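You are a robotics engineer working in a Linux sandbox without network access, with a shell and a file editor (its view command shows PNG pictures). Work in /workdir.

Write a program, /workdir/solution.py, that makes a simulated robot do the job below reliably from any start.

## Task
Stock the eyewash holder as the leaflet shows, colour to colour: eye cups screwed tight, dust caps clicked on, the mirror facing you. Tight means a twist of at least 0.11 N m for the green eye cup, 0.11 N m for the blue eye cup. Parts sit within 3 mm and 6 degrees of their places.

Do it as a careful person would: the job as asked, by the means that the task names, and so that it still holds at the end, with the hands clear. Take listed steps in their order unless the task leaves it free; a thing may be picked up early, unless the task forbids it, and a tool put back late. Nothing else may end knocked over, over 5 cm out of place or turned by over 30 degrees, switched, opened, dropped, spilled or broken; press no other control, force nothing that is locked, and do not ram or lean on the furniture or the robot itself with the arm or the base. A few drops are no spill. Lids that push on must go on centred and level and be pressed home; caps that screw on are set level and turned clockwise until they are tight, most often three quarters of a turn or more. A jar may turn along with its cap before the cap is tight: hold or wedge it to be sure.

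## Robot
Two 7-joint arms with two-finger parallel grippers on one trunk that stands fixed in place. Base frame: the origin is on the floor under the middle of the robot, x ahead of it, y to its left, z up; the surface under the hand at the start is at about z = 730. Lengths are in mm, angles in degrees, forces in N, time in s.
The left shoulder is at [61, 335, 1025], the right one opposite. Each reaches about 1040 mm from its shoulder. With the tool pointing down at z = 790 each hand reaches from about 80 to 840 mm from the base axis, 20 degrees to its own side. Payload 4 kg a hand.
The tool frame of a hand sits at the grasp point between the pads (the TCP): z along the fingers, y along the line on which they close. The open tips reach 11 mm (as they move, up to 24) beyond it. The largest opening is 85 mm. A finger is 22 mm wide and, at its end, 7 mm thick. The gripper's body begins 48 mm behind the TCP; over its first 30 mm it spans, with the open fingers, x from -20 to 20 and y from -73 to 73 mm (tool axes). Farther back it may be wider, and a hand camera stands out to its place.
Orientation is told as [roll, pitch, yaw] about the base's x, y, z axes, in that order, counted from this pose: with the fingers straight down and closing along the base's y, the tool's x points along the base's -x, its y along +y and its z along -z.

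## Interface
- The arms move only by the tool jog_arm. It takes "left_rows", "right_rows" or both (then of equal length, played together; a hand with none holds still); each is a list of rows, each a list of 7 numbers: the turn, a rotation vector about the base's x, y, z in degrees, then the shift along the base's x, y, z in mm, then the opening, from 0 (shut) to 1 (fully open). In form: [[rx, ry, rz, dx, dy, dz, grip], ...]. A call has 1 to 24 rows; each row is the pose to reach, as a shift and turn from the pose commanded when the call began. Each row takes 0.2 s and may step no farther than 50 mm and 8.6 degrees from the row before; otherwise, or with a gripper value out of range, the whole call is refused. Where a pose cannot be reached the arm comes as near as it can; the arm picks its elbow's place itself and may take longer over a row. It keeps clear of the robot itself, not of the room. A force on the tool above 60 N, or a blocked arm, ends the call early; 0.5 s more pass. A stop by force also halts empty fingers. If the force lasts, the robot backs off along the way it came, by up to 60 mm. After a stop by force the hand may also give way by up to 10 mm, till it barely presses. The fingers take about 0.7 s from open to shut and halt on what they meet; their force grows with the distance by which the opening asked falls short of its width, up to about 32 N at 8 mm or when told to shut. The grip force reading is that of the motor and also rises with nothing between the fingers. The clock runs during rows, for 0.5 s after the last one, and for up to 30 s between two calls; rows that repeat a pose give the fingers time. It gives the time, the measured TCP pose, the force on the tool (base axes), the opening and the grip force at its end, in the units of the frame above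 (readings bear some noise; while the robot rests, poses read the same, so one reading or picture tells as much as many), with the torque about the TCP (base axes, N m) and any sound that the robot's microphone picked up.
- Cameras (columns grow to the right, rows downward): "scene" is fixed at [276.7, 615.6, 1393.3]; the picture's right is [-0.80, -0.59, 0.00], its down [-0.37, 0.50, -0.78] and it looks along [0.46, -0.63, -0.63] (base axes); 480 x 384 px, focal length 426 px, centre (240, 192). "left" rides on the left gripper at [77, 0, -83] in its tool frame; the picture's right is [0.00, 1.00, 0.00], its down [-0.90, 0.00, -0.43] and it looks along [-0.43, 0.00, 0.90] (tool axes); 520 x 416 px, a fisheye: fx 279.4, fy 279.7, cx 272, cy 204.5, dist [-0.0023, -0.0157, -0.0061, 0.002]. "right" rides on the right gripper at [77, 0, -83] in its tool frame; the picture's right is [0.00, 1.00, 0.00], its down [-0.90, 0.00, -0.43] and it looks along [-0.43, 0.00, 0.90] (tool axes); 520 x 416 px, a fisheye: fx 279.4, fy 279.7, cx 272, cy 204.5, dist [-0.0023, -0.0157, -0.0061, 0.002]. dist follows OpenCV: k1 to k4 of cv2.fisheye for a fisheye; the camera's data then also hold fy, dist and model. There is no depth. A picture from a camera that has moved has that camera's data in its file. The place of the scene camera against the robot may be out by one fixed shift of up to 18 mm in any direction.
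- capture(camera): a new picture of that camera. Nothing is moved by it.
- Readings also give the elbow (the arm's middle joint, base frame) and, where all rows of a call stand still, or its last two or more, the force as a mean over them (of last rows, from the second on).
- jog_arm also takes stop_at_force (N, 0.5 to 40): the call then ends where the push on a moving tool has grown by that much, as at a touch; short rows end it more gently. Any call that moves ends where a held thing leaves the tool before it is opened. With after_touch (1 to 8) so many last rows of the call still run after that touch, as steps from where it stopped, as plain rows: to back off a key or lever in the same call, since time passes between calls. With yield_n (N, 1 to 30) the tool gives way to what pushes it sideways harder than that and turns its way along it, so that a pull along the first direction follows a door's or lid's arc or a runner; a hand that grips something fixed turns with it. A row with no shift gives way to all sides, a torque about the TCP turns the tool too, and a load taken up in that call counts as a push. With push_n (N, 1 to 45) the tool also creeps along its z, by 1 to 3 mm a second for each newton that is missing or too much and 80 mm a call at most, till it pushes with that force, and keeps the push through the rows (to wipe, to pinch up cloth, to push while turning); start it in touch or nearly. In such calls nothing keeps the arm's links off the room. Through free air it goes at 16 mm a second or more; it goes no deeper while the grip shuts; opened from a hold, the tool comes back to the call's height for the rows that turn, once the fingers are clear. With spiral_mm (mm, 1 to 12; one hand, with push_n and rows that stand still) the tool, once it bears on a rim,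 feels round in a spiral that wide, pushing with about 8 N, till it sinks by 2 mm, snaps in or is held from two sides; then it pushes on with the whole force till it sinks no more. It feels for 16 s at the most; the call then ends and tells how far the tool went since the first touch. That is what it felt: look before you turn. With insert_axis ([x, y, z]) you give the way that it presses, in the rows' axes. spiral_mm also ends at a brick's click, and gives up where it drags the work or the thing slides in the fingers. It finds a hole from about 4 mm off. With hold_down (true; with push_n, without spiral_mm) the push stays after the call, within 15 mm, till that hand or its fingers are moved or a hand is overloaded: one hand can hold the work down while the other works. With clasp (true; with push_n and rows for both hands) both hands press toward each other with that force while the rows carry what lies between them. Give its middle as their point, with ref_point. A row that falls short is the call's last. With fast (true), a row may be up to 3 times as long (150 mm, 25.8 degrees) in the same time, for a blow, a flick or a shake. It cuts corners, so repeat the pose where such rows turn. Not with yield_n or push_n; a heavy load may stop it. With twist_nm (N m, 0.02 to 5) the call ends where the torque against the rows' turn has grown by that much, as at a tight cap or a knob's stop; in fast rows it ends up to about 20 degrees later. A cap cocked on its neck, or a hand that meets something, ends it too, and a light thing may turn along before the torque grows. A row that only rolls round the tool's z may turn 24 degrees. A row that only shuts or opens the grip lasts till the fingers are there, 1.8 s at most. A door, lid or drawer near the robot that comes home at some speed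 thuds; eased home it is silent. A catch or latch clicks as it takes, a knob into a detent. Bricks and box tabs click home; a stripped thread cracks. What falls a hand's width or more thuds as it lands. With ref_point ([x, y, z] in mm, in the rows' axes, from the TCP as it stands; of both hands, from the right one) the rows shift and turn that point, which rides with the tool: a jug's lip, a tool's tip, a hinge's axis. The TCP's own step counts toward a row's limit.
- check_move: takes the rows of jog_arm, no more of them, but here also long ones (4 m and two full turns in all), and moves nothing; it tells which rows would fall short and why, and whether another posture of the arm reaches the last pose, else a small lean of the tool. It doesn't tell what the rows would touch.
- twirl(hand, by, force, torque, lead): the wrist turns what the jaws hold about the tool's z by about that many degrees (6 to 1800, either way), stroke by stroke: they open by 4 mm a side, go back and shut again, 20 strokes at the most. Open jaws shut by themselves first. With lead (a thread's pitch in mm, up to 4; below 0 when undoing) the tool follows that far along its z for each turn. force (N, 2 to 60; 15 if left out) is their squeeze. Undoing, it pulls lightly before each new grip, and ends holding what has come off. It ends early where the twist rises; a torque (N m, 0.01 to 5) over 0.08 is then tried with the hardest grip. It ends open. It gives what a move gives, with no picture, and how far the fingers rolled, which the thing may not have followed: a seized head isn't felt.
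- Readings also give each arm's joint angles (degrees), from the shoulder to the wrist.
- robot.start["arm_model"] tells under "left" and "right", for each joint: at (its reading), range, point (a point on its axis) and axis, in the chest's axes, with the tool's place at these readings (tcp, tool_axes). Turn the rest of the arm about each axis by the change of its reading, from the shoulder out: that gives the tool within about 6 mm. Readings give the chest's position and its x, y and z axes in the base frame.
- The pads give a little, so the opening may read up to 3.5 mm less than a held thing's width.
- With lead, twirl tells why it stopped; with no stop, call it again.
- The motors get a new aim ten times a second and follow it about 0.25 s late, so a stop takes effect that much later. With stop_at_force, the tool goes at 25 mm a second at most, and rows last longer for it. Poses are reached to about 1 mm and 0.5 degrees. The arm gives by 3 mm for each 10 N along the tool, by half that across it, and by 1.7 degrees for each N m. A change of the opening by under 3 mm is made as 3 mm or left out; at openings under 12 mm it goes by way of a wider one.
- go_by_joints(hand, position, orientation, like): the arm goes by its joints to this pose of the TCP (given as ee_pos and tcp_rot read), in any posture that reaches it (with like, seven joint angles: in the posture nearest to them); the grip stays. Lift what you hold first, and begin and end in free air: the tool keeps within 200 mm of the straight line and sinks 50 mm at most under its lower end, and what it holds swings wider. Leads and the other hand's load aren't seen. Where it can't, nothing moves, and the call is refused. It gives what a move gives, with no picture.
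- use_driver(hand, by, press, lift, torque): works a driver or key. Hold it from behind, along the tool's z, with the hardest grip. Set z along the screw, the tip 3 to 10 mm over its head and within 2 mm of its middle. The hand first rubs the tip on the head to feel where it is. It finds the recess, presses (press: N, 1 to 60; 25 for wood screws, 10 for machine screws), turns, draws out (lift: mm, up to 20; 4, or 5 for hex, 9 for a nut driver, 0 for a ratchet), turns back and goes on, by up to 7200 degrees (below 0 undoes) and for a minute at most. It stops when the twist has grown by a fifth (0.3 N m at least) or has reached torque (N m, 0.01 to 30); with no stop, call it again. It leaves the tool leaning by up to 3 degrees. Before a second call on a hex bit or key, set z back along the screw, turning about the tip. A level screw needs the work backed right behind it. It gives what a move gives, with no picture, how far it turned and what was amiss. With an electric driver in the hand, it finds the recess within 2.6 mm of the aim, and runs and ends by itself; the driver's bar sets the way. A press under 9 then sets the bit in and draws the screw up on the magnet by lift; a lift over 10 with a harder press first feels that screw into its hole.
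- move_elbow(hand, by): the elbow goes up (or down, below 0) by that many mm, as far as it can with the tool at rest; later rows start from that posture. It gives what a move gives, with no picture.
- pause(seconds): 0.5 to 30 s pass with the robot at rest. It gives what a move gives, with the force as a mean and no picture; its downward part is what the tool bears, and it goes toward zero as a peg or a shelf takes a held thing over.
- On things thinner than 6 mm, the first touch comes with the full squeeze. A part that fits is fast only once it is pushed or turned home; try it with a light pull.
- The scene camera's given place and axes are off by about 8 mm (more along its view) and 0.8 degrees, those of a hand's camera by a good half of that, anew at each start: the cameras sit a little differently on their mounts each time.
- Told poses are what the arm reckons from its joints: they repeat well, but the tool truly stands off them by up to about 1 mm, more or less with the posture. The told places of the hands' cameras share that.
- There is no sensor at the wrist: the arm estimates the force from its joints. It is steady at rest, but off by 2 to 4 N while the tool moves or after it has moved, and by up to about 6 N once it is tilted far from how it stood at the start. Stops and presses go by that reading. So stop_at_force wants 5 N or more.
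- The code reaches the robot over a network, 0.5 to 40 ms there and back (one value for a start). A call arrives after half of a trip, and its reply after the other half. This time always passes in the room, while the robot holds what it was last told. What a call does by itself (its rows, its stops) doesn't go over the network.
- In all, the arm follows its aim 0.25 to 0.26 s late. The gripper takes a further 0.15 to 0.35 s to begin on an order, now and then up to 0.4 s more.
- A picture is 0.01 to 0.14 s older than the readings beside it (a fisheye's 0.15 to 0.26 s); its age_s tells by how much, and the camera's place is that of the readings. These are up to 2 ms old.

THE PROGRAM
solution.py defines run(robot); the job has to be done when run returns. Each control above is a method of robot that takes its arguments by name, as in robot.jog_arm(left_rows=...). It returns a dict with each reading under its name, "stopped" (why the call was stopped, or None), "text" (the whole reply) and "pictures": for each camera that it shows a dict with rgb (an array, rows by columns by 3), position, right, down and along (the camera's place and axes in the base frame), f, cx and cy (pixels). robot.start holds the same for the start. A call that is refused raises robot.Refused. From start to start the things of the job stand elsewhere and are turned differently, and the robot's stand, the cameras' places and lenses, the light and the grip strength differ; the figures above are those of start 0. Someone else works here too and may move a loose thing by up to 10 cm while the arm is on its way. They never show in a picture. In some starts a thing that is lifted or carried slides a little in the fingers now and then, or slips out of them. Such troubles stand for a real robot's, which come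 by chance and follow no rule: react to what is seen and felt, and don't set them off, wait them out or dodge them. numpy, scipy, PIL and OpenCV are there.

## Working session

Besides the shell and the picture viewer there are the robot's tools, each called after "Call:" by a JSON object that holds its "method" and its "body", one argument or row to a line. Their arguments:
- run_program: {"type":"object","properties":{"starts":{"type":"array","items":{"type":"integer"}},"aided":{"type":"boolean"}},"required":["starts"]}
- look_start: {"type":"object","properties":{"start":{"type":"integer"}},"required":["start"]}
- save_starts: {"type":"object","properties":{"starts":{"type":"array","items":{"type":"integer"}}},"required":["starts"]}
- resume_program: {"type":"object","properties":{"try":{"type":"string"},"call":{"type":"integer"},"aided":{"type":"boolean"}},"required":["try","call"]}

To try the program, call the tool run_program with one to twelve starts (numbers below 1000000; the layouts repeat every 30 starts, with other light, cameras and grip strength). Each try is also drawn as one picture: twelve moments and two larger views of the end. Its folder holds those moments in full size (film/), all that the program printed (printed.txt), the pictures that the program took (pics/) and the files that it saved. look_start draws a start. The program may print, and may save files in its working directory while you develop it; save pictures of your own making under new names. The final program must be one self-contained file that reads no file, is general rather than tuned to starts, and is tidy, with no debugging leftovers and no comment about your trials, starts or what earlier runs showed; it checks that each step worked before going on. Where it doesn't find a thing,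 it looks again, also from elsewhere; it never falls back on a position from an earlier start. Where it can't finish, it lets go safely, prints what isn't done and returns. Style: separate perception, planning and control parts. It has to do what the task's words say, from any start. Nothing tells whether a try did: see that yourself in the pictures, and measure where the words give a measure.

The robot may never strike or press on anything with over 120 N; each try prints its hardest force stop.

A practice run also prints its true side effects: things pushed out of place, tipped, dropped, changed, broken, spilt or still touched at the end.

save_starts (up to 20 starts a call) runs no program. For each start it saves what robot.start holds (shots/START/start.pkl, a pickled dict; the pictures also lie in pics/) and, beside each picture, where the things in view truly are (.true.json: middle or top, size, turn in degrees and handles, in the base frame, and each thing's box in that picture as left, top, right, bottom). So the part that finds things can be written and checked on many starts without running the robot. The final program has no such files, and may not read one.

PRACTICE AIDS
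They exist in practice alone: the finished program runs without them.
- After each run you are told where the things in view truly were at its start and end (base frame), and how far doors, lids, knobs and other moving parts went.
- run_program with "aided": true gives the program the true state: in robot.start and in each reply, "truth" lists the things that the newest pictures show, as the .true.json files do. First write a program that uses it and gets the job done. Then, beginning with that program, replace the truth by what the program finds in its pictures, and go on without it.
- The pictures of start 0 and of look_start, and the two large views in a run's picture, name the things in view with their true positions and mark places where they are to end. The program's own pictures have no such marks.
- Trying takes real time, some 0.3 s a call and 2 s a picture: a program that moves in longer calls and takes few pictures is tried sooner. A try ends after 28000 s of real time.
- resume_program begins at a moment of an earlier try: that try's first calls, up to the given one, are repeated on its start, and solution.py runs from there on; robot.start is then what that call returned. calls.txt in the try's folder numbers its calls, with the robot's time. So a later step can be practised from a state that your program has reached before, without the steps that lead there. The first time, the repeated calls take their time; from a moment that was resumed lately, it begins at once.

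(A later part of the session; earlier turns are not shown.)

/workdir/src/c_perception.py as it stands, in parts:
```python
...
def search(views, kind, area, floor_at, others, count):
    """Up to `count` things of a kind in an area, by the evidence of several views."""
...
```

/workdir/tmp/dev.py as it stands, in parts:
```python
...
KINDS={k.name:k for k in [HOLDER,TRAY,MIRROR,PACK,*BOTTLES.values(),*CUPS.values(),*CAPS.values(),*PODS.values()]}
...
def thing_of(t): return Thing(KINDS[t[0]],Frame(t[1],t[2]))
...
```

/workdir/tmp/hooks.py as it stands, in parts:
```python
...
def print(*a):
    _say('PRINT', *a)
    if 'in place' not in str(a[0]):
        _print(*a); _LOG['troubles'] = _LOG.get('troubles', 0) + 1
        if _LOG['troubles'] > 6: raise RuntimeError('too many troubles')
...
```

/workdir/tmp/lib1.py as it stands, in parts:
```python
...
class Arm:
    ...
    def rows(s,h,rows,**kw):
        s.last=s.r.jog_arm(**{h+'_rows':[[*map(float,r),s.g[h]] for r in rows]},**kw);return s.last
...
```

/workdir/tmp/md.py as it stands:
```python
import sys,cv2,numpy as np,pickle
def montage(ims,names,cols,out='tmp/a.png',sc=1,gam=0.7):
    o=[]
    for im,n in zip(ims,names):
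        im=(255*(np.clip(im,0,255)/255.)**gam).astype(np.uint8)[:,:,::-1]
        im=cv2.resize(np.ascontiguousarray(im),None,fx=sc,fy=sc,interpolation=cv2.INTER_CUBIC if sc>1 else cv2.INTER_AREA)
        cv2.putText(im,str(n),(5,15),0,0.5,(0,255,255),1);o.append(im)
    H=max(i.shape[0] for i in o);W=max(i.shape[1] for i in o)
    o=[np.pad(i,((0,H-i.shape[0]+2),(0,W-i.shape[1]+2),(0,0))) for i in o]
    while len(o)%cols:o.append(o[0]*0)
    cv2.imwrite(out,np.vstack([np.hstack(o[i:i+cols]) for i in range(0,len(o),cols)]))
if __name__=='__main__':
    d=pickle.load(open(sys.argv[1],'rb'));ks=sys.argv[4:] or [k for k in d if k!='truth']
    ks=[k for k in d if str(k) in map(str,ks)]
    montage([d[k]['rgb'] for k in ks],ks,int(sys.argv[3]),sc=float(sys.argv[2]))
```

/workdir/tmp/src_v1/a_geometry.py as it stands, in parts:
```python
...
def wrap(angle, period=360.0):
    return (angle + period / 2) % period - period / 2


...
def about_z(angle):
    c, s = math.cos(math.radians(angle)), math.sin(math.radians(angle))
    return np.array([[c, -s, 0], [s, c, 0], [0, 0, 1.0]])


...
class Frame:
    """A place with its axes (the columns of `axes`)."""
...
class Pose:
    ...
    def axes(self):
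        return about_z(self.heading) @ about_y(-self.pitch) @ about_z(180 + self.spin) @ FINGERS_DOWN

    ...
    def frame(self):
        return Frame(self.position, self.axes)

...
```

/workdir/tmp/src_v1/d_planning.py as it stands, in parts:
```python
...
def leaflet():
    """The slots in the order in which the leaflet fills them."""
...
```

Call:
{"method": "run_program", "body": {
  "starts": [605,608,617,618,620,621,623,624,626,627,629],
  "aided": true
}}

```text
start 605: the program ran to its end; ended at 907 s after 606 calls; force stops 0; side effects: none; picture: runs/033_start605/film.png
truly, at the start (base frame, mm): eyewash holder middle [606.0, -18.0, 786.0], turned 161.0 degrees; green eyewash bottle middle [724.0, 146.0, 795.0], turned -9.0 degrees; pink pod middle [518.0, 322.0, 775.0], turned -90.0 degrees; pink pod middle [518.0, 372.0, 775.0], turned -90.0 degrees; pink pod middle [568.0, 322.0, 775.0], turned -90.0 degrees; pink pod middle [568.0, 372.0, 775.0], turned -90.0 degrees; eye pad pack middle [626.0, 351.0, 765.0], turned -90.0 degrees; blue eyewash bottle middle [747.0, -219.0, 795.0], turned 77.0 degrees; yellow pod middle [464.0, -306.0, 775.0], turned -90.0 degrees; yellow pod middle [464.0, -356.0, 775.0], turned -90.0 degrees; yellow pod middle [514.0, -306.0, 775.0], turned -90.0 degrees; yellow pod middle [514.0, -356.0, 775.0], turned -90.0 degrees; eye pad pack middle [572.0, -334.0, 765.0], turned -90.0 degrees; mirror middle [682.0, 356.0, 793.0], turned -90.0 degrees; green eye cup middle [600.0, 253.0, 755.0], turned -90.0 degrees; green dust cap middle [526.0, 256.0, 743.0], turned -90.0 degrees
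truly, at the end (base frame, mm): eyewash holder middle [582.0, 6.0, 786.0], turned -90.0 degrees; green eyewash bottle middle [598.0, 118.0, 803.0], turned -10.0 degrees; pink pod middle [536.0, 60.0, 779.0], turned -90.0 degrees; pink pod middle [536.0, 24.0, 779.0], turned -90.0 degrees; pink pod middle [536.0, -49.0, 779.0], turned -89.0 degrees; pink pod middle [536.0, -12.0, 779.0], turned -89.0 degrees; eye pad pack middle [535.0, 118.0, 769.0], turned -90.0 degrees; blue eyewash bottle middle [598.0, -106.0, 803.0], turned 33.0 degrees; yellow pod middle [576.0, -48.0, 779.0], turned -90.0 degrees; yellow pod middle [576.0, 59.0, 779.0], turned -91.0 degrees; yellow pod middle [576.0, 24.0, 779.0], turned -90.0 degrees; yellow pod middle [576.0, -12.0, 779.0], turned -90.0 degrees; eye pad pack middle [536.0, -107.0, 769.0], turned -90.0 degrees; mirror middle [626.0, 6.0, 797.0], turned -90.0 degrees; green eye cup middle [598.0, 118.0, 875.0], turned -89.0 degrees; green dust cap middle [598.0, 118.0, 896.0], turned -42.0 degrees
The holder is stocked.
time 907.2 cpu 44

start 608: the program ran to its end; ended at 920 s after 628 calls; force stops 0; side effects: none; picture: runs/033_start608/film.png
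truly, at the start (base frame, mm): eyewash holder middle [633.0, -36.0, 786.0], turned -2.0 degrees; green eyewash bottle middle [762.0, 321.0, 795.0], turned -50.0 degrees; pink pod middle [445.0, 299.0, 775.0], turned -91.0 degrees; pink pod middle [447.0, 349.0, 775.0], turned -91.0 degrees; pink pod middle [495.0, 298.0, 775.0], turned -91.0 degrees; pink pod middle [497.0, 348.0, 775.0], turned -91.0 degrees; eye pad pack middle [554.0, 324.0, 765.0], turned -91.0 degrees; blue eyewash bottle middle [695.0, -260.0, 795.0], turned -114.0 degrees; yellow pod middle [468.0, -297.0, 775.0], turned -81.0 degrees; yellow pod middle [476.0, -347.0, 775.0], turned -81.0 degrees; yellow pod middle [517.0, -289.0, 775.0], turned -81.0 degrees; yellow pod middle [525.0, -338.0, 775.0], turned -81.0 degrees; eye pad pack middle [579.0, -307.0, 765.0], turned -81.0 degrees; mirror middle [611.0, 328.0, 793.0], turned -91.0 degrees; green eye cup middle [526.0, 227.0, 755.0], turned -91.0 degrees; green dust cap middle [452.0, 233.0, 743.0], turned -91.0 degrees
truly, at the end (base frame, mm): eyewash holder middle [563.0, 16.0, 786.0], turned -90.0 degrees; green eyewash bottle middle [578.0, 128.0, 803.0], turned -7.0 degrees; pink pod middle [516.0, -38.0, 779.0], turned -88.0 degrees; pink pod middle [516.0, -2.0, 779.0], turned -90.0 degrees; pink pod middle [516.0, 70.0, 779.0], turned -89.0 degrees; pink pod middle [516.0, 34.0, 779.0], turned -90.0 degrees; eye pad pack middle [517.0, 127.0, 769.0], turned -90.0 degrees; blue eyewash bottle middle [579.0, -97.0, 803.0], turned -103.0 degrees; yellow pod middle [557.0, -38.0, 779.0], turned -90.0 degrees; yellow pod middle [557.0, 70.0, 779.0], turned -88.0 degrees; yellow pod middle [557.0, 34.0, 779.0], turned -91.0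 degrees; yellow pod middle [557.0, -2.0, 779.0], turned -90.0 degrees; eye pad pack middle [516.0, -96.0, 769.0], turned -90.0 degrees; mirror middle [607.0, 17.0, 797.0], turned -90.0 degrees; green eye cup middle [578.0, 128.0, 875.0], turned -90.0 degrees; green dust cap middle [578.0, 128.0, 896.0], turned -44.0 degrees
The holder is stocked.
time 919.5 cpu 43

start 617: the program ran to its end; ended at 924 s after 618 calls; force stops 0; side effects: none; picture: runs/033_start617/film.png
truly, at the start (base frame, mm): eyewash holder middle [667.0, 60.0, 786.0], turned -158.0 degrees; green eyewash bottle middle [779.0, 340.0, 795.0], turned -180.0 degrees; pink pod middle [503.0, 320.0, 775.0], turned -90.0 degrees; pink pod middle [503.0, 370.0, 775.0], turned -90.0 degrees; pink pod middle [553.0, 320.0, 775.0], turned -90.0 degrees; pink pod middle [553.0, 370.0, 775.0], turned -90.0 degrees; eye pad pack middle [611.0, 348.0, 765.0], turned -90.0 degrees; blue eyewash bottle middle [763.0, -127.0, 795.0], turned 81.0 degrees; yellow pod middle [505.0, -234.0, 775.0], turned -98.0 degrees; yellow pod middle [498.0, -284.0, 775.0], turned -98.0 degrees; yellow pod middle [554.0, -242.0, 775.0], turned -98.0 degrees; yellow pod middle [547.0, -291.0, 775.0], turned -98.0 degrees; eye pad pack middle [608.0, -278.0, 765.0], turned -98.0 degrees; mirror middle [668.0, 352.0, 793.0], turned -90.0 degrees; green eye cup middle [584.0, 250.0, 755.0], turned -90.0 degrees; green dust cap middle [510.0, 254.0, 743.0], turned -90.0 degrees
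truly, at the end (base frame, mm): eyewash holder middle [622.0, 39.0, 786.0], turned -90.0 degrees; green eyewash bottle middle [639.0, 151.0, 803.0], turned -148.0 degrees; pink pod middle [576.0, 94.0, 779.0], turned -89.0 degrees; pink pod middle [576.0, 22.0, 779.0], turned -90.0 degrees; pink pod middle [575.0, -14.0, 779.0], turned -92.0 degrees; pink pod middle [576.0, 58.0, 779.0], turned -90.0 degrees; eye pad pack middle [577.0, 151.0, 769.0], turned -90.0 degrees; blue eyewash bottle middle [637.0, -73.0, 803.0], turned 78.0 degrees; yellow pod middle [615.0, -14.0, 779.0], turned -90.0 degrees; yellow pod middle [616.0, 93.0, 779.0], turned -90.0 degrees; yellow pod middle [616.0, 57.0, 779.0], turned -89.0 degrees; yellow pod middle [616.0, 22.0, 779.0], turned -90.0 degrees; eye pad pack middle [574.0, -73.0, 769.0], turned -90.0 degrees; mirror middle [666.0, 39.0, 797.0], turned -90.0 degrees; green eye cup middle [639.0, 151.0, 875.0], turned -89.0 degrees; green dust cap middle [639.0, 151.0, 896.0], turned -46.0 degrees
The holder is stocked.
time 923.5 cpu 43

start 618: the program ran to its end; ended at 911 s after 581 calls; force stops 0; side effects: none; picture: runs/033_start618/film.png
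truly, at the start (base frame, mm): eyewash holder middle [673.0, 76.0, 786.0], turned -171.0 degrees; green eyewash bottle middle [895.0, 357.0, 795.0], turned 67.0 degrees; pink pod middle [557.0, 311.0, 775.0], turned -85.0 degrees; pink pod middle [552.0, 360.0, 775.0], turned -85.0 degrees; pink pod middle [606.0, 315.0, 775.0], turned -85.0 degrees; pink pod middle [602.0, 365.0, 775.0], turned -85.0 degrees; eye pad pack middle [662.0, 348.0, 765.0], turned -85.0 degrees; blue eyewash bottle middle [900.0, -259.0, 795.0], turned -78.0 degrees; yellow pod middle [556.0, -270.0, 775.0], turned -98.0 degrees; yellow pod middle [549.0, -320.0, 775.0], turned -98.0 degrees; yellow pod middle [605.0, -277.0, 775.0], turned -98.0 degrees; yellow pod middle [598.0, -326.0, 775.0], turned -98.0 degrees; eye pad pack middle [659.0, -312.0, 765.0], turned -98.0 degrees; mirror middle [717.0, 358.0, 793.0], turned -85.0 degrees; green eye cup middle [644.0, 248.0, 755.0], turned -85.0 degrees; green dust cap middle [570.0, 245.0, 743.0], turned -85.0 degrees
truly, at the end (base frame, mm): eyewash holder middle [582.0, 19.0, 786.0], turned -90.0 degrees; green eyewash bottle middle [598.0, 131.0, 803.0], turned 82.0 degrees; pink pod middle [536.0, 72.0, 779.0], turned -90.0 degrees; pink pod middle [536.0, 37.0, 779.0], turned -90.0 degrees; pink pod middle [536.0, -35.0, 779.0], turned -90.0 degrees; pink pod middle [536.0, 1.0, 779.0], turned -90.0 degrees; eye pad pack middle [536.0, 131.0, 769.0], turned -91.0 degrees; blue eyewash bottle middle [598.0, -94.0, 803.0], turned -94.0 degrees; yellow pod middle [576.0, 73.0, 779.0], turned -90.0 degrees; yellow pod middle [576.0, 36.0, 779.0], turned -91.0 degrees; yellow pod middle [575.0, -35.0, 779.0], turned -90.0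 degrees; yellow pod middle [576.0, 0.0, 779.0], turned -90.0 degrees; eye pad pack middle [535.0, -94.0, 769.0], turned -91.0 degrees; mirror middle [626.0, 18.0, 797.0], turned -90.0 degrees; green eye cup middle [598.0, 131.0, 875.0], turned -74.0 degrees; green dust cap middle [598.0, 131.0, 896.0], turned -150.0 degrees
The holder is stocked.
time 911.0 cpu 43

start 620: the program ran to its end; ended at 885 s after 582 calls; force stops 0; side effects: none; picture: runs/033_start620/film.png
truly, at the start (base frame, mm): eyewash holder middle [616.0, -154.0, 786.0], turned -19.0 degrees; green eyewash bottle middle [719.0, 73.0, 795.0], turned 115.0 degrees; pink pod middle [445.0, 198.0, 775.0], turned -90.0 degrees; pink pod middle [445.0, 248.0, 775.0], turned -90.0 degrees; pink pod middle [495.0, 198.0, 775.0], turned -90.0 degrees; pink pod middle [495.0, 248.0, 775.0], turned -90.0 degrees; eye pad pack middle [553.0, 227.0, 765.0], turned -90.0 degrees; blue eyewash bottle middle [669.0, -376.0, 799.0], turned -101.0 degrees; yellow pod middle [505.0, -409.0, 775.0], turned -101.0 degrees; yellow pod middle [496.0, -458.0, 775.0], turned -101.0 degrees; yellow pod middle [555.0, -418.0, 775.0], turned -101.0 degrees; yellow pod middle [545.0, -467.0, 775.0], turned -101.0 degrees; eye pad pack middle [606.0, -456.0, 765.0], turned -101.0 degrees; mirror middle [609.0, 232.0, 793.0], turned -90.0 degrees; green eye cup middle [527.0, 129.0, 755.0], turned -90.0 degrees; green dust cap middle [453.0, 132.0, 743.0], turned -90.0 degrees
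truly, at the end (base frame, mm): eyewash holder middle [583.0, -96.0, 786.0], turned -90.0 degrees; green eyewash bottle middle [600.0, 15.0, 803.0], turned 101.0 degrees; pink pod middle [536.0, -150.0, 779.0], turned -90.0 degrees; pink pod middle [536.0, -114.0, 779.0], turned -90.0 degrees; pink pod middle [537.0, -42.0, 779.0], turned -90.0 degrees; pink pod middle [537.0, -78.0, 779.0], turned -90.0 degrees; eye pad pack middle [537.0, 16.0, 769.0], turned -90.0 degrees; blue eyewash bottle middle [598.0, -209.0, 803.0], turned -149.0 degrees; yellow pod middle [576.0, -150.0, 779.0], turned -91.0 degrees; yellow pod middle [577.0, -42.0, 779.0], turned -88.0 degrees; yellow pod middle [576.0, -78.0, 779.0], turned -92.0 degrees; yellow pod middle [576.0, -114.0, 779.0], turned -88.0 degrees; eye pad pack middle [536.0, -208.0, 769.0], turned -90.0 degrees; mirror middle [627.0, -96.0, 797.0], turned -90.0 degrees; green eye cup middle [600.0, 15.0, 875.0], turned -89.0 degrees; green dust cap middle [600.0, 15.0, 896.0], turned -46.0 degrees
The holder is stocked.
time 884.5 cpu 43

start 621: the program ran to its end; ended at 908 s after 578 calls; force stops 0; side effects: none; picture: runs/033_start621/film.png
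truly, at the start (base frame, mm): eyewash holder middle [650.0, 33.0, 786.0], turned -4.0 degrees; green eyewash bottle middle [779.0, 192.0, 795.0], turned -103.0 degrees; pink pod middle [597.0, 373.0, 775.0], turned -96.0 degrees; pink pod middle [602.0, 423.0, 775.0], turned -96.0 degrees; pink pod middle [647.0, 368.0, 775.0], turned -96.0 degrees; pink pod middle [652.0, 418.0, 775.0], turned -96.0 degrees; eye pad pack middle [707.0, 390.0, 765.0], turned -96.0 degrees; blue eyewash bottle middle [894.0, -179.0, 795.0], turned -142.0 degrees; yellow pod middle [545.0, -320.0, 775.0], turned -77.0 degrees; yellow pod middle [557.0, -368.0, 775.0], turned -77.0 degrees; yellow pod middle [594.0, -308.0, 775.0], turned -77.0 degrees; yellow pod middle [605.0, -357.0, 775.0], turned -77.0 degrees; eye pad pack middle [657.0, -322.0, 765.0], turned -77.0 degrees; mirror middle [764.0, 389.0, 793.0], turned -96.0 degrees; green eye cup middle [671.0, 295.0, 755.0], turned -96.0 degrees; green dust cap middle [598.0, 307.0, 743.0], turned -96.0 degrees
truly, at the end (base frame, mm): eyewash holder middle [582.0, 16.0, 786.0], turned -90.0 degrees; green eyewash bottle middle [599.0, 129.0, 803.0], turned -101.0 degrees; pink pod middle [536.0, 70.0, 779.0], turned -88.0 degrees; pink pod middle [536.0, -2.0, 779.0], turned -90.0 degrees; pink pod middle [536.0, -38.0, 779.0], turned -90.0 degrees; pink pod middle [536.0, 34.0, 779.0], turned -90.0 degrees; eye pad pack middle [536.0, 129.0, 769.0], turned -90.0 degrees; blue eyewash bottle middle [598.0, -96.0, 803.0], turned -156.0 degrees; yellow pod middle [576.0, -38.0, 779.0], turned -90.0 degrees; yellow pod middle [577.0, 70.0, 779.0], turned -87.0 degrees; yellow pod middle [576.0, 34.0, 779.0], turned -90.0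 degrees; yellow pod middle [576.0, -2.0, 779.0], turned -90.0 degrees; eye pad pack middle [535.0, -95.0, 769.0], turned -90.0 degrees; mirror middle [626.0, 16.0, 797.0], turned -90.0 degrees; green eye cup middle [599.0, 129.0, 875.0], turned -88.0 degrees; green dust cap middle [599.0, 129.0, 896.0], turned -45.0 degrees
The holder is stocked.
time 908.3 cpu 44

start 623: the program ran to its end; ended at 926 s after 595 calls; force stops 0; side effects: none; picture: runs/033_start623/film.png
truly, at the start (base frame, mm): eyewash holder middle [661.0, 57.0, 786.0], turned 164.0 degrees; green eyewash bottle middle [904.0, 318.0, 795.0], turned -154.0 degrees; pink pod middle [546.0, 348.0, 775.0], turned -93.0 degrees; pink pod middle [549.0, 398.0, 775.0], turned -93.0 degrees; pink pod middle [596.0, 346.0, 775.0], turned -93.0 degrees; pink pod middle [599.0, 395.0, 775.0], turned -93.0 degrees; eye pad pack middle [655.0, 370.0, 765.0], turned -93.0 degrees; blue eyewash bottle middle [820.0, -116.0, 795.0], turned -72.0 degrees; yellow pod middle [556.0, -307.0, 775.0], turned -88.0 degrees; yellow pod middle [558.0, -357.0, 775.0], turned -88.0 degrees; yellow pod middle [606.0, -306.0, 775.0], turned -88.0 degrees; yellow pod middle [608.0, -356.0, 775.0], turned -88.0 degrees; eye pad pack middle [665.0, -332.0, 765.0], turned -88.0 degrees; mirror middle [712.0, 372.0, 793.0], turned -93.0 degrees; green eye cup middle [624.0, 274.0, 755.0], turned -93.0 degrees; green dust cap middle [550.0, 282.0, 743.0], turned -93.0 degrees
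truly, at the end (base frame, mm): eyewash holder middle [583.0, 9.0, 786.0], turned -90.0 degrees; green eyewash bottle middle [600.0, 121.0, 803.0], turned -142.0 degrees; pink pod middle [536.0, -45.0, 779.0], turned -90.0 degrees; pink pod middle [537.0, -9.0, 779.0], turned -91.0 degrees; pink pod middle [537.0, 63.0, 779.0], turned -90.0 degrees; pink pod middle [537.0, 27.0, 779.0], turned -89.0 degrees; eye pad pack middle [538.0, 121.0, 769.0], turned -90.0 degrees; blue eyewash bottle middle [598.0, -103.0, 803.0], turned -85.0 degrees; yellow pod middle [576.0, -45.0, 779.0], turned -91.0 degrees; yellow pod middle [577.0, 63.0, 779.0], turned -87.0 degrees; yellow pod middle [577.0, 27.0, 779.0], turned -90.0 degrees; yellow pod middle [576.0, -9.0, 779.0], turned -91.0 degrees; eye pad pack middle [536.0, -102.0, 769.0], turned -90.0 degrees; mirror middle [627.0, 8.0, 797.0], turned -90.0 degrees; green eye cup middle [600.0, 121.0, 875.0], turned -91.0 degrees; green dust cap middle [600.0, 121.0, 896.0], turned -54.0 degrees
The holder is stocked.
time 926.2 cpu 44

start 624: the program ran to its end; ended at 933 s after 620 calls; force stops 0; side effects: none; picture: runs/033_start624/film.png
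truly, at the start (base frame, mm): eyewash holder middle [673.0, -86.0, 786.0], turned 7.0 degrees; green eyewash bottle middle [889.0, 206.0, 795.0], turned 18.0 degrees; pink pod middle [561.0, 274.0, 775.0], turned -92.0 degrees; pink pod middle [563.0, 324.0, 775.0], turned -92.0 degrees; pink pod middle [611.0, 272.0, 775.0], turned -92.0 degrees; pink pod middle [613.0, 322.0, 775.0], turned -92.0 degrees; eye pad pack middle [670.0, 298.0, 765.0], turned -92.0 degrees; blue eyewash bottle middle [777.0, -238.0, 795.0], turned 151.0 degrees; yellow pod middle [581.0, -387.0, 775.0], turned -73.0 degrees; yellow pod middle [596.0, -435.0, 775.0], turned -73.0 degrees; yellow pod middle [629.0, -372.0, 775.0], turned -73.0 degrees; yellow pod middle [644.0, -420.0, 775.0], turned -73.0 degrees; eye pad pack middle [693.0, -383.0, 765.0], turned -73.0 degrees; mirror middle [726.0, 301.0, 793.0], turned -92.0 degrees; green eye cup middle [640.0, 201.0, 755.0], turned -92.0 degrees; green dust cap middle [566.0, 208.0, 743.0], turned -92.0 degrees
truly, at the end (base frame, mm): eyewash holder middle [582.0, -22.0, 786.0], turned -90.0 degrees; green eyewash bottle middle [598.0, 90.0, 803.0], turned 34.0 degrees; pink pod middle [536.0, 31.0, 779.0], turned -90.0 degrees; pink pod middle [536.0, -41.0, 779.0], turned -90.0 degrees; pink pod middle [537.0, -77.0, 779.0], turned -89.0 degrees; pink pod middle [536.0, -5.0, 779.0], turned -90.0 degrees; eye pad pack middle [536.0, 88.0, 769.0], turned -90.0 degrees; blue eyewash bottle middle [599.0, -134.0, 803.0], turned 151.0 degrees; yellow pod middle [577.0, -77.0, 779.0], turned -90.0 degrees; yellow pod middle [576.0, 31.0, 779.0], turned -89.0 degrees; yellow pod middle [576.0, -4.0, 779.0], turned -90.0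 degrees; yellow pod middle [576.0, -40.0, 779.0], turned -90.0 degrees; eye pad pack middle [537.0, -134.0, 769.0], turned -90.0 degrees; mirror middle [626.0, -22.0, 797.0], turned -90.0 degrees; green eye cup middle [598.0, 90.0, 875.0], turned -72.0 degrees; green dust cap middle [598.0, 90.0, 896.0], turned -150.0 degrees
The holder is stocked.
time 933.3 cpu 45

start 626: the program ran to its end; ended at 942 s after 640 calls; force stops 0; side effects: none; picture: runs/033_start626/film.png
truly, at the start (base frame, mm): eyewash holder middle [667.0, -14.0, 786.0], turned -2.0 degrees; green eyewash bottle middle [804.0, 319.0, 795.0], turned 61.0 degrees; pink pod middle [543.0, 312.0, 775.0], turned -92.0 degrees; pink pod middle [545.0, 362.0, 775.0], turned -92.0 degrees; pink pod middle [593.0, 310.0, 775.0], turned -92.0 degrees; pink pod middle [595.0, 360.0, 775.0], turned -92.0 degrees; eye pad pack middle [652.0, 336.0, 765.0], turned -92.0 degrees; blue eyewash bottle middle [791.0, -143.0, 795.0], turned 112.0 degrees; yellow pod middle [539.0, -313.0, 775.0], turned -97.0 degrees; yellow pod middle [533.0, -362.0, 775.0], turned -97.0 degrees; yellow pod middle [589.0, -319.0, 775.0], turned -97.0 degrees; yellow pod middle [583.0, -368.0, 775.0], turned -97.0 degrees; eye pad pack middle [643.0, -354.0, 765.0], turned -97.0 degrees; mirror middle [709.0, 339.0, 793.0], turned -92.0 degrees; green eye cup middle [622.0, 239.0, 755.0], turned -92.0 degrees; green dust cap middle [548.0, 246.0, 743.0], turned -92.0 degrees
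truly, at the end (base frame, mm): eyewash holder middle [582.0, -1.0, 786.0], turned -90.0 degrees; green eyewash bottle middle [599.0, 111.0, 803.0], turned 104.0 degrees; pink pod middle [536.0, 53.0, 779.0], turned -90.0 degrees; pink pod middle [536.0, -18.0, 779.0], turned -91.0 degrees; pink pod middle [535.0, -54.0, 779.0], turned -90.0 degrees; pink pod middle [536.0, 18.0, 779.0], turned -89.0 degrees; eye pad pack middle [536.0, 112.0, 769.0], turned -90.0 degrees; blue eyewash bottle middle [598.0, -113.0, 803.0], turned 98.0 degrees; yellow pod middle [576.0, -55.0, 779.0], turned -87.0 degrees; yellow pod middle [576.0, -18.0, 779.0], turned -90.0 degrees; yellow pod middle [576.0, 17.0, 779.0], turned -90.0 degrees; yellow pod middle [576.0, 53.0, 779.0], turned -91.0 degrees; eye pad pack middle [535.0, -112.0, 769.0], turned -90.0 degrees; mirror middle [626.0, 0.0, 797.0], turned -90.0 degrees; green eye cup middle [599.0, 111.0, 875.0], turned -93.0 degrees; green dust cap middle [599.0, 111.0, 896.0], turned -46.0 degrees
The holder is stocked.
time 942.3 cpu 45

start 627: the program ran to its end; ended at 896 s after 602 calls; force stops 0; side effects: none; picture: runs/033_start627/film.png
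truly, at the start (base frame, mm): eyewash holder middle [561.0, 0.0, 786.0], turned 3.0 degrees; green eyewash bottle middle [772.0, 318.0, 795.0], turned 97.0 degrees; pink pod middle [454.0, 277.0, 775.0], turned -83.0 degrees; pink pod middle [448.0, 326.0, 775.0], turned -83.0 degrees; pink pod middle [504.0, 283.0, 775.0], turned -83.0 degrees; pink pod middle [497.0, 333.0, 775.0], turned -83.0 degrees; eye pad pack middle [558.0, 318.0, 765.0], turned -83.0 degrees; blue eyewash bottle middle [706.0, -242.0, 795.0], turned -123.0 degrees; yellow pod middle [427.0, -333.0, 775.0], turned -84.0 degrees; yellow pod middle [432.0, -383.0, 775.0], turned -84.0 degrees; yellow pod middle [476.0, -328.0, 775.0], turned -84.0 degrees; yellow pod middle [482.0, -377.0, 775.0], turned -84.0 degrees; eye pad pack middle [537.0, -349.0, 765.0], turned -84.0 degrees; mirror middle [613.0, 330.0, 793.0], turned -83.0 degrees; green eye cup middle [545.0, 218.0, 755.0], turned -83.0 degrees; green dust cap middle [471.0, 212.0, 743.0], turned -83.0 degrees
truly, at the end (base frame, mm): eyewash holder middle [581.0, -9.0, 786.0], turned -90.0 degrees; green eyewash bottle middle [596.0, 103.0, 803.0], turned 142.0 degrees; pink pod middle [535.0, -63.0, 779.0], turned -91.0 degrees; pink pod middle [535.0, -28.0, 779.0], turned -89.0 degrees; pink pod middle [534.0, 45.0, 779.0], turned -90.0 degrees; pink pod middle [535.0, 8.0, 779.0], turned -89.0 degrees; eye pad pack middle [535.0, 103.0, 769.0], turned -89.0 degrees; blue eyewash bottle middle [599.0, -121.0, 803.0], turned -106.0 degrees; yellow pod middle [575.0, -27.0, 779.0], turned -91.0 degrees; yellow pod middle [575.0, 45.0, 779.0], turned -90.0 degrees; yellow pod middle [575.0, -63.0, 779.0], turned -89.0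 degrees; yellow pod middle [575.0, 9.0, 779.0], turned -87.0 degrees; eye pad pack middle [536.0, -121.0, 769.0], turned -90.0 degrees; mirror middle [625.0, -8.0, 797.0], turned -90.0 degrees; green eye cup middle [596.0, 103.0, 875.0], turned -74.0 degrees; green dust cap middle [596.0, 103.0, 896.0], turned -45.0 degrees
The holder is stocked.
time 896.2 cpu 42

start 629: the program ran to its end; ended at 904 s after 598 calls; force stops 0; side effects: none; picture: runs/033_start629/film.png
truly, at the start (base frame, mm): eyewash holder middle [605.0, -77.0, 786.0], turned -6.0 degrees; green eyewash bottle middle [776.0, 89.0, 795.0], turned 69.0 degrees; pink pod middle [517.0, 269.0, 775.0], turned -89.0 degrees; pink pod middle [516.0, 319.0, 775.0], turned -89.0 degrees; pink pod middle [567.0, 270.0, 775.0], turned -89.0 degrees; pink pod middle [566.0, 320.0, 775.0], turned -89.0 degrees; eye pad pack middle [625.0, 298.0, 765.0], turned -89.0 degrees; blue eyewash bottle middle [714.0, -364.0, 799.0], turned 54.0 degrees; yellow pod middle [533.0, -417.0, 775.0], turned -97.0 degrees; yellow pod middle [527.0, -467.0, 775.0], turned -97.0 degrees; yellow pod middle [582.0, -423.0, 775.0], turned -97.0 degrees; yellow pod middle [576.0, -473.0, 775.0], turned -97.0 degrees; eye pad pack middle [636.0, -458.0, 765.0], turned -97.0 degrees; mirror middle [681.0, 304.0, 793.0], turned -89.0 degrees; green eye cup middle [599.0, 200.0, 755.0], turned -89.0 degrees; green dust cap middle [525.0, 203.0, 743.0], turned -89.0 degrees
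truly, at the end (base frame, mm): eyewash holder middle [582.0, -39.0, 786.0], turned -90.0 degrees; green eyewash bottle middle [598.0, 73.0, 803.0], turned 82.0 degrees; pink pod middle [536.0, 15.0, 779.0], turned -89.0 degrees; pink pod middle [536.0, -21.0, 779.0], turned -90.0 degrees; pink pod middle [536.0, -93.0, 779.0], turned -90.0 degrees; pink pod middle [536.0, -57.0, 779.0], turned -90.0 degrees; eye pad pack middle [536.0, 72.0, 769.0], turned -89.0 degrees; blue eyewash bottle middle [599.0, -152.0, 803.0], turned 14.0 degrees; yellow pod middle [577.0, -93.0, 779.0], turned -90.0 degrees; yellow pod middle [576.0, 15.0, 779.0], turned -90.0 degrees; yellow pod middle [576.0, -21.0, 779.0], turned -88.0 degrees; yellow pod middle [576.0, -57.0, 779.0], turned -91.0 degrees; eye pad pack middle [536.0, -152.0, 769.0], turned -90.0 degrees; mirror middle [626.0, -39.0, 797.0], turned -90.0 degrees; green eye cup middle [598.0, 73.0, 875.0], turned -90.0 degrees; green dust cap middle [598.0, 73.0, 896.0], turned -45.0 degrees
The holder is stocked.
time 904.3 cpu 43
```

```bash
cd /workdir && cat > tmp/margins.py <<'E'
import re,glob,sys,collections,numpy as np
F=collections.defaultdict(list);G=collections.defaultdict(list);S=[];cal=[];false=collections.Counter();calls=collections.Counter();ins=collections.defaultdict(list);sur=collections.defaultdict(list);aims=collections.Counter();N=0
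for f in [f for p in sys.argv[1:] for f in sorted(glob.glob(f'/workdir/runs/{p}*/log.txt'))]:
    cur=None;run=f.split('/')[-2][4:];N+=1;n=0
    for l in open(f):
        if m:=re.search(r'choose (.*?) \[',l): cur=m[1];n=0
        if m:=re.search(r'follow (.*?) (True|False) score ([\d.]+) sight ([\d.]+)',l):
            F[m[1]].append((float(m[3]),float(m[4]),run))
            if m[2]=='False': false[(m[1],cur,run)]+=1
        if m:=re.search(r'grip \w+ (0|0.0|44.5) -> ([\d.]+)',l): G[cur].append(float(m[2]))
        if m:=re.search(r'screw \(([\d.]+), (\w+)',l): S.append((float(m[1]),m[2]))
        if m:=re.search(r'calibrate .* score ([\d.]+)',l): cal.append(float(m[1]))
        if m:=re.search(r'CALL (.*)',l): calls[re.sub(r'[\d.]+','#',m[1])[:110]]+=1
        if m:=re.search(r'inspect (.*?) score ([\d.]+) sight ([\d.]+)',l):
            if float(m[3])>.4: ins[m[1]].append(float(m[2]))
        if 'inhand' in l:
            n+=1
            if n>2: aims[(cur,run)]+=1
        if '] survey' in l:
            for k,s in re.findall(r"\('(.*?)', \[.*?\], -?\d+, ([\d.]+)\)",l): sur[k].append(float(s))
print(N,'runs; calib',min(cal,default=0))
for k,v in F.items():
    a=np.array([x[0] for x in v]);print(f'{k:16} follow n={len(a)} pct0/1/10/50',np.percentile(a,[0,1,10,50]).round(2),'survey min',min(sur[k],default=None),'inspect min',min(ins[k],default=None),'grip',G[k] and (min(x for x in G[k] if x>3),max(G[k])))
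print('tray',min(sur['tray']));print('not seen',dict(false));print('extra aims',dict(aims));print('screw',sorted(S)[:3],sorted(S)[-3:]);print(*calls.items(),sep='\n')
E
python tmp/margins.py 033 029
```

```text
23 runs; calib 0.75
holder           follow n=1289 pct0/1/10/50 [0.   0.29 0.46 0.57] survey min 1.0 inspect min None grip []
green bottle     follow n=92 pct0/1/10/50 [0.38 0.39 0.43 0.47] survey min 0.43 inspect min 0.36 grip (49.2, 50.5)
blue bottle      follow n=97 pct0/1/10/50 [0.21 0.23 0.41 0.47] survey min 0.29 inspect min 0.3 grip (49.2, 50.5)
mirror           follow n=72 pct0/1/10/50 [0.42 0.44 0.51 0.59] survey min 0.67 inspect min 0.34 grip (5.9, 6.1)
eye pad pack     follow n=347 pct0/1/10/50 [0.43 0.5  0.65 0.81] survey min 0.63 inspect min 0.94 grip (47.1, 47.7)
green dust cap   follow n=69 pct0/1/10/50 [0.47 0.47 0.57 0.73] survey min 0.52 inspect min 0.62 grip (41.6, 42.2)
green eye cup    follow n=96 pct0/1/10/50 [0.26 0.34 0.53 0.59] survey min 0.37 inspect min None grip (34.3, 50.4)
blue dust cap    follow n=71 pct0/1/10/50 [0.46 0.46 0.61 0.7 ] survey min 0.42 inspect min 0.55 grip (41.6, 42.2)
blue eye cup     follow n=98 pct0/1/10/50 [0.   0.29 0.5  0.57] survey min 0.33 inspect min None grip (34.3, 50.5)
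yellow pod       follow n=397 pct0/1/10/50 [0.28 0.38 0.56 0.69] survey min 0.41 inspect min 0.33 grip (17.5, 18.2)
pink pod         follow n=423 pct0/1/10/50 [0.31 0.35 0.5  0.65] survey min 0.42 inspect min 0.49 grip (17.5, 18.2)
tray 0.39
not seen {('green eye cup', 'green dust cap', 'start617'): 1, ('blue bottle', 'blue eye cup', 'start623'): 1, ('blue bottle', 'blue eye cup', 'start128'): 1}
extra aims {('blue eye cup', 'start608'): 2, ('mirror', 'start608'): 1, ('green dust cap', 'start617'): 1, ('yellow pod', 'start617'): 1, ('blue eye cup', 'start623'): 1, ('yellow pod', 'start624'): 1, ('yellow pod', 'start626'): 4, ('mirror', 'start120'): 1, ('yellow pod', 'start120'): 1, ('eye pad pack', 'start121'): 1, ('yellow pod', 'start123'): 4, ('pink pod', 'start123'): 1, ('eye pad pack', 'start126'): 1, ('blue eye cup', 'start128'): 2, ('yellow pod', 'start130'): 1}
screw [(681.0, 'True'), (682.0, 'True'), (682.0, 'True')] [(721.0, 'True'), (723.0, 'True'), (759.0, 'True')]
('twirl the twist at the wrist rose to the torque asked for None', 46)
('jog_arm None snap', 44)
('jog_arm stopped in row # (left hand): the force on the tool changed by as much as was asked; the commanded pos', 1)
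('jog_arm stopped in row # (right hand): the force on the tool changed by as much as was asked; the commanded po', 1)
```

```bash
cd /workdir && grep -h "follow holder.*score 0.[01]" runs/033*/log.txt runs/029*/log.txt | cut -c1-150; for r in 033_start623 033_start608; do echo $r; sed -n '/choose blue eye cup/,/screw/p' runs/$r/log.txt | grep -v "TRUE\|holder\|inhand" | cut -c1-150; done; echo 617; sed -n '/choose green dust/,/press done/p' runs/033_start617/log.txt | grep -v "holder\|inhand" | cut -c1-150; echo 626; sed -n '/choose yellow/,/yellow pod 4 is/p' runs/033_start626/log.txt | grep "feel.*True\|PRINT\|bring miss" | cut -c1-150
```

```text
[26 t=53 v6]   follow holder True score 0.00 sight 0.94 [641.5 -63.4 730. ] d [ -9.5 -95.2] yaw -4.9
033_start623
[135 t=273 v22] choose blue eye cup [ 637.3 -232.9  734. ] Transfer(hand='right', pitch=0, take=105, put=105, cost=4.264284174837492)
[139 t=278 v23]   follow yellow pod True score 0.45 sight 0.81 [ 557.5 -305.7  734. ] d [0.8 0.1] yaw -88.3
[139 t=278 v23]   follow eye pad pack True score 0.82 sight 1.00 [ 664.8 -331.   734. ] d [-1.4 -1.3] yaw -88.7
[139 t=278 v23]   follow blue dust cap True score 0.55 sight 1.00 [ 562.8 -239.9  734. ] d [0.4 0.2] yaw -88.3
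[139 t=278 v23]   follow blue eye cup True score 0.39 sight 1.00 [ 635.7 -234.1  734. ] d [-1.6 -1.3] yaw -88.3
[141 t=282 v23]   feel right False target [ 635.7 -234.1  774.2] at [ 636.  -234.2  773.4] F [0.1, 0.8, 2.7]
[147 t=287 v24]   bring miss [ 0.4 -0.2] cmd-meas [-0.1 -0.1  0.4]
[148 t=289 v24]   grip right 0.0 -> 34.5
[152 t=294 v25]   follow blue bottle True score 0.39 sight 0.81 [ 598.4 -102.3  738. ] d [ 0.4 -0.1] yaw -90.3
[155 t=296 v26]   follow blue bottle True score 0.40 sight 0.75 [ 598.2 -102.2  738. ] d [ 0.2 -0. ] yaw -90.3
[160 t=301 v26]   bring miss [-0.1 -0.5] cmd-meas [0.1 0.3 0.4]
[161 t=302 v26]   feel right True target [ 597.6 -101.7  893.8] at [ 598.  -102.5  904. ] F [-2.0, -0.6, -3.3]
[166 t=307 v27]   follow blue bottle False score 0.21 sight 0.74 [ 598.2 -102.4  738. ] d [0. 0.] yaw -90.3
[171 t=312 v27]   bring miss [0.1 0. ] cmd-meas [-0.4 -0.1  0.9]
[172 t=313 v27]   feel right True target [ 595.6 -103.1  893.8] at [ 596.2 -102.8  900.2] F [1.1, -2.2, -0.8]
[178 t=327 v27]   grip left 0 -> 49.5
[179 t=398 v27] CALL twirl the twist at the wrist rose to the torque asked for None
[179 t=398 v27]   screw (759.0, True) [ 597.2 -103.5  894.4]
033_start608
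[140 t=270 v22] choose blue eye cup [ 538.8 -214.3  734. ] Transfer(hand='right', pitch=0, take=105, put=105, cost=4.26587359477031)
[145 t=278 v23]   follow eye pad pack True score 0.86 sight 1.00 [ 577.7 -308.3  734. ] d [-1.5 -0.7] yaw -81.4
[145 t=278 v23]   follow blue dust cap True score 0.73 sight 1.00 [ 465.  -231.1  734. ] d [-1.3 -0.5] yaw -81.0
[145 t=278 v23]   follow blue eye cup True score 0.56 sight 1.00 [ 536.8 -215.8  734. ] d [-2.  -1.5] yaw -81.0
[148 t=282 v23]   feel right False target [ 536.8 -215.8  774.2] at [ 536.5 -216.   774.2] F [1.1, 0.0, 0.0]
[154 t=287 v24]   bring miss [0.8 0.1] cmd-meas [-0.2  0.9 -0.4]
[155 t=288 v24]   grip right 0.0 -> 34.6
[159 t=293 v25]   follow blue bottle True score 0.47 sight 0.78 [578.9 -96.3 738. ] d [ 0.2 -0.1] yaw -90.3
[162 t=296 v26]   follow blue bottle True score 0.47 sight 0.74 [578.8 -96.4 738. ] d [0.1 0.1] yaw -90.4
[167 t=300 v26]   bring miss [ 0.2 -0.7] cmd-meas [-0.1  0.4 -0.4]
[168 t=302 v26]   feel right True target [577.1 -95.6 894.6] at [578.4 -96.4 906.6] F [1.3, -0.8, 1.5]
[172 t=305 v27]   follow blue bottle True score 0.46 sight 0.76 [578.5 -96.5 738. ] d [ 0.1 -0. ] yaw -90.4
[174 t=307 v27]   bring miss [0.  0.2] cmd-meas [ 1.1  0.  -0.3]
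[175 t=308 v27]   feel right True target [577.4 -97.4 894.6] at [576.8 -97.1 908.6] F [0.6, 0.7, 1.8]
[179 t=311 v28]   follow blue bottle True score 0.48 sight 0.76 [578.7 -96.5 738. ] d [ 0.2 -0.1] yaw -90.4
[181 t=313 v28]   bring miss [0.1 0.2] cmd-meas [ 0.5  0.4 -0.3]
[182 t=315 v28]   feel right True target [578.9 -96.3 894.6] at [578.6 -97.1 901. ] F [1.3, 0.4, 1.8]
[187 t=328 v28]   grip left 0 -> 50.2
[188 t=388 v28] CALL twirl the twist at the wrist rose to the torque asked for None
[188 t=388 v28]   screw (682.0, True) [579. -97. 898.]
617
[180 t=403 v27] choose green dust cap [510.8 254.2 734. ] Transfer(hand='left', pitch=0, take=30, put=75, cost=7.882889433581719)
[184 t=409 v28]   follow pink pod True score 0.60 sight 1.00 [503.1 319.3 734. ] d [-0.4 -1.6] yaw -90.5
[184 t=409 v28]   follow pink pod True score 0.65 sight 0.92 [552.7 319.1 734. ] d [ 0.1 -0.4] yaw -90.5
[184 t=409 v28]   follow green dust cap True score 0.74 sight 1.00 [510.3 254.  734. ] d [-0.5 -0.2] yaw -90.5
[186 t=412 v28]   feel left False target [510.3 254.  759.4] at [510.9 254.  758.8] F [0.1, -0.5, 1.5]
[192 t=417 v29]   bring miss [-0.7  0.3] cmd-meas [-1.4 -0.4  0.6]
[193 t=419 v29]   grip left 0.0 -> 42.0
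[197 t=424 v30]   TRUE green dust cap off(tool) [-0.6 -0.3 -0.5] dz 0.5 tilt 0 w 42.0
[197 t=424 v30]   follow green eye cup True score 0.57 sight 0.85 [639.  151.4 854. ] d [ 0.4 -0.1] yaw -90.5
[200 t=427 v31]   TRUE green dust cap off(tool) [-0.7  0.  -0.5] dz 0.5 tilt 0 w 42.0
[200 t=427 v31]   follow green eye cup True score 0.58 sight 0.66 [638.1 151.7 854. ] d [-0.6  0.2] yaw -90.5
[205 t=432 v31]   bring miss [0.4 0.6] cmd-meas [-0.8  0.1  0.1]
[206 t=433 v31] CALL jog_arm stopped in row 4 (left hand): the force on the tool changed by as much as was asked; the commanded pose now lies on the r
[206 t=433 v31]   feel left True target [637.1 151.2 905.3] at [638.3 151.8 917.2] F [1.8, 0.4, -2.9]
[211 t=437 v32]   TRUE green dust cap off(tool) [-1.2  0.1 -0.4] dz 0.4 tilt 1 w 42.0
[211 t=437 v32]   follow green eye cup False score 0.26 sight 0.28 [638.3 152.  854. ] d [0. 0.] yaw -90.5
[216 t=442 v32]   bring miss [ 0.3 -0.6] cmd-meas [ 0.2 -0.4  0.1]
[217 t=444 v32]   feel left True target [637.1 152.7 905.3] at [637.4 152.5 911.4] F [0.6, -0.4, -0.9]
[218 t=445 v32]   grip left 54 -> 53.6
[221 t=449 v32]   grip left 0 -> 0.0
[222 t=451 v32]   feel left True target [638.3 152.  923.7] at [637.7 152.  928.9] F [0.3, 1.4, 0.7]
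[223 t=452 v32]   press done [637.7 152.2 931.3]
626
[310 t=542 v44]   bring miss [-0.5 -0.3] cmd-meas [-0.  -0.2 -0.2]
[322 t=557 v46]   bring miss [ 0.2 -0.1] cmd-meas [ 0.1 -0.9 -0.4]
[323 t=559 v46]   feel right True target [572.9  51.4 803.8] at [573.2  52.2 810. ] F [1.1, 1.2, 0.0]
[329 t=564 v48] PRINT The yellow pod 1 is in place.
[336 t=576 v50]   bring miss [0.1 0.2] cmd-meas [ 0.6  0.4 -0.1]
[349 t=591 v52]   bring miss [ 0.3 -0.6] cmd-meas [ 0.3  0.4 -0.3]
[350 t=593 v52]   feel right True target [572.6 -48.1 803.9] at [572.6 -49.4 829. ] F [-0.3, 0.3, -2.4]
[359 t=601 v53]   bring miss [-0.2 -0.5] cmd-meas [-0.2 -1.  -0.5]
[360 t=603 v53]   feel right True target [571.6 -49.  803.9] at [571.8 -49.  829.3] F [0.3, 1.6, -1.9]
[367 t=610 v54]   bring miss [0.1 0. ] cmd-meas [ 0.6  0.1 -0.7]
[368 t=611 v54]   feel right True target [573.4 -50.  803.9] at [572.3 -49.4 829. ] F [-0.6, 0.9, -1.7]
[377 t=620 v55]   bring miss [0.3 0.3] cmd-meas [-0.6  0.5  0.1]
[378 t=621 v55]   feel right True target [572.6 -48.3 803.9] at [573.6 -48.6 829.7] F [-0.7, 0.2, 1.5]
[387 t=630 v56]   bring miss [-0.2 -0.4] cmd-meas [ 0.  -1.3 -0.4]
[388 t=632 v56]   feel right True target [571.4 -51.4 803.9] at [571.6 -50.5 810. ] F [0.2, 2.1, 0.0]
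[394 t=637 v58] PRINT The yellow pod 2 is in place.
[406 t=652 v60]   bring miss [0.4 0.4] cmd-meas [0.9 0.8 0.3]
[415 t=664 v62]   bring miss [-0.1  0.1] cmd-meas [0.5 0.2 1.2]
[416 t=667 v62]   feel right True target [570.7  18.9 803.5] at [571.3  18.1 809.5] F [-0.4, 0.9, 0.3]
[422 t=672 v64] PRINT The yellow pod 3 is in place.
[430 t=683 v66]   bring miss [-0.1 -0.2] cmd-meas [ 0.8 -0.3 -0.1]
[443 t=699 v68]   bring miss [-0.1 -0.4] cmd-meas [ 0.9 -0.2  0.3]
[444 t=701 v68]   feel right True target [572.6 -17.1 803.7] at [572.7 -16.9 809.9] F [-0.1, 1.5, 0.2]
[450 t=706 v70] PRINT The yellow pod 4 is in place.
```

```bash
cd /workdir/tmp && cat > t_aim.py <<'E'
from dev import *
import os,collections
R=collections.defaultdict(list)
for d in sorted(glob.glob('/workdir/runs/02[89]*')+glob.glob('/workdir/runs/033*')):
    V=pickle.load(open(d+'/views.pkl','rb'));cur=None;rows=[]
    for l in open(d+'/log.txt'):
        if m:=re.search(r'choose (.*?) \[',l): cur=m[1];rows=[];ready=False
        if 'inhand' in l: ready=True;vi=int(re.search(r' v(\d+)\]',l)[1])
        if cur and ready and (m:=re.search(r'feel (\w+) \w+ target \[(.*?)\] at \[(.*?)\]',l)):
            ready=False;t,a=(np.array(m[i].split(),float) for i in (2,3));v=V[vi]
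            if not v['load']: continue
            k=KINDS[cur];tool=Frame(*v['tool']);foot=v['load'][1]+a-tool.origin
            H=[thing_of(t) for t in v['things'] if t[0]=='holder'][0]
            seats=[(H.frame@s.seat).origin for s in leaflet() if s.kind is k];seat=min(seats,key=lambda s:np.linalg.norm((s-foot)[:2]))
            ok=a[2]-t[2]<9;hd=np.degrees(np.arctan2(tool.axes[1,1],tool.axes[0,1]))-90;hd=hd+180*(abs(wrap(hd))>100)
            e=((foot-seat)@about_z(hd))[:2];rows.append((e,ok))
            if ok: R[cur.split()[-1]].append((len(rows),d[-8:],m[1][0],[r[0].round(1).tolist() for r in rows]))
for k,v in R.items():
    print(k,collections.Counter(n for n,*_ in v));E=np.array([x[3][0] for x in v if x[0]==1]);print('  first ok mean',E.mean(0),'sd',E.std(0))
    if k in('pod','pack','mirror'):
        for x in v:
            if x[0]>1: print('   ',x)
E
OMP_NUM_THREADS=1 python t_aim.py
```

```text
bottle Counter({1: 60})
  first ok mean [-0.73  0.12] sd [0.42 0.59]
cup Counter({1: 57, 3: 2, 2: 1})
  first ok mean [0.21 0.01] sd [0.44 0.48]
cap Counter({1: 56, 2: 2})
  first ok mean [ 0.03 -0.21] sd [0.63 0.55]
mirror Counter({1: 26, 2: 2})
  first ok mean [ 0.36 -0.02] sd [0.48 0.41]
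    (2, 'start120', 'l', [[0.7, -0.7], [-0.2, 0.4]])
    (2, 'start608', 'l', [[0.5, 0.2], [1.1, -0.6]])
pod Counter({1: 231, 2: 6, 5: 2, 3: 1})
  first ok mean [-0.34 -0.11] sd [0.4  0.44]
    (2, '_start24', 'r', [[-0.5, 0.2], [-1.4, -0.1]])
    (3, '_start27', 'r', [[0.1, -0.4], [-1.0, 0.7], [0.7, 0.3]])
    (2, 'start120', 'r', [[-0.0, -0.1], [-1.0, 0.1]])
    (5, 'start123', 'r', [[-0.1, 0.4], [-2.4, 0.9], [0.5, 0.2], [-0.4, 0.6], [-0.5, -0.0]])
    (2, 'start123', 'l', [[-0.1, -0.7], [-0.6, -0.1]])
    (2, 'start130', 'r', [[-0.7, 0.2], [-1.1, -0.0]])
    (2, 'start617', 'r', [[-0.9, 0.2], [-1.0, 0.0]])
    (2, 'start624', 'r', [[-0.1, 0.0], [-1.9, -0.7]])
    (5, 'start626', 'r', [[-0.9, -0.4], [-1.1, -0.5], [-0.3, 0.3], [0.0, 1.0], [-0.4, -1.0]])
pack Counter({1: 58, 2: 2})
  first ok mean [-0.27  0.02] sd [0.46 0.51]
    (2, 'start121', 'l', [[0.7, -0.7], [-1.5, -0.4]])
    (2, 'start126', 'l', [[-0.1, 0.1], [-1.3, 0.3]])
```

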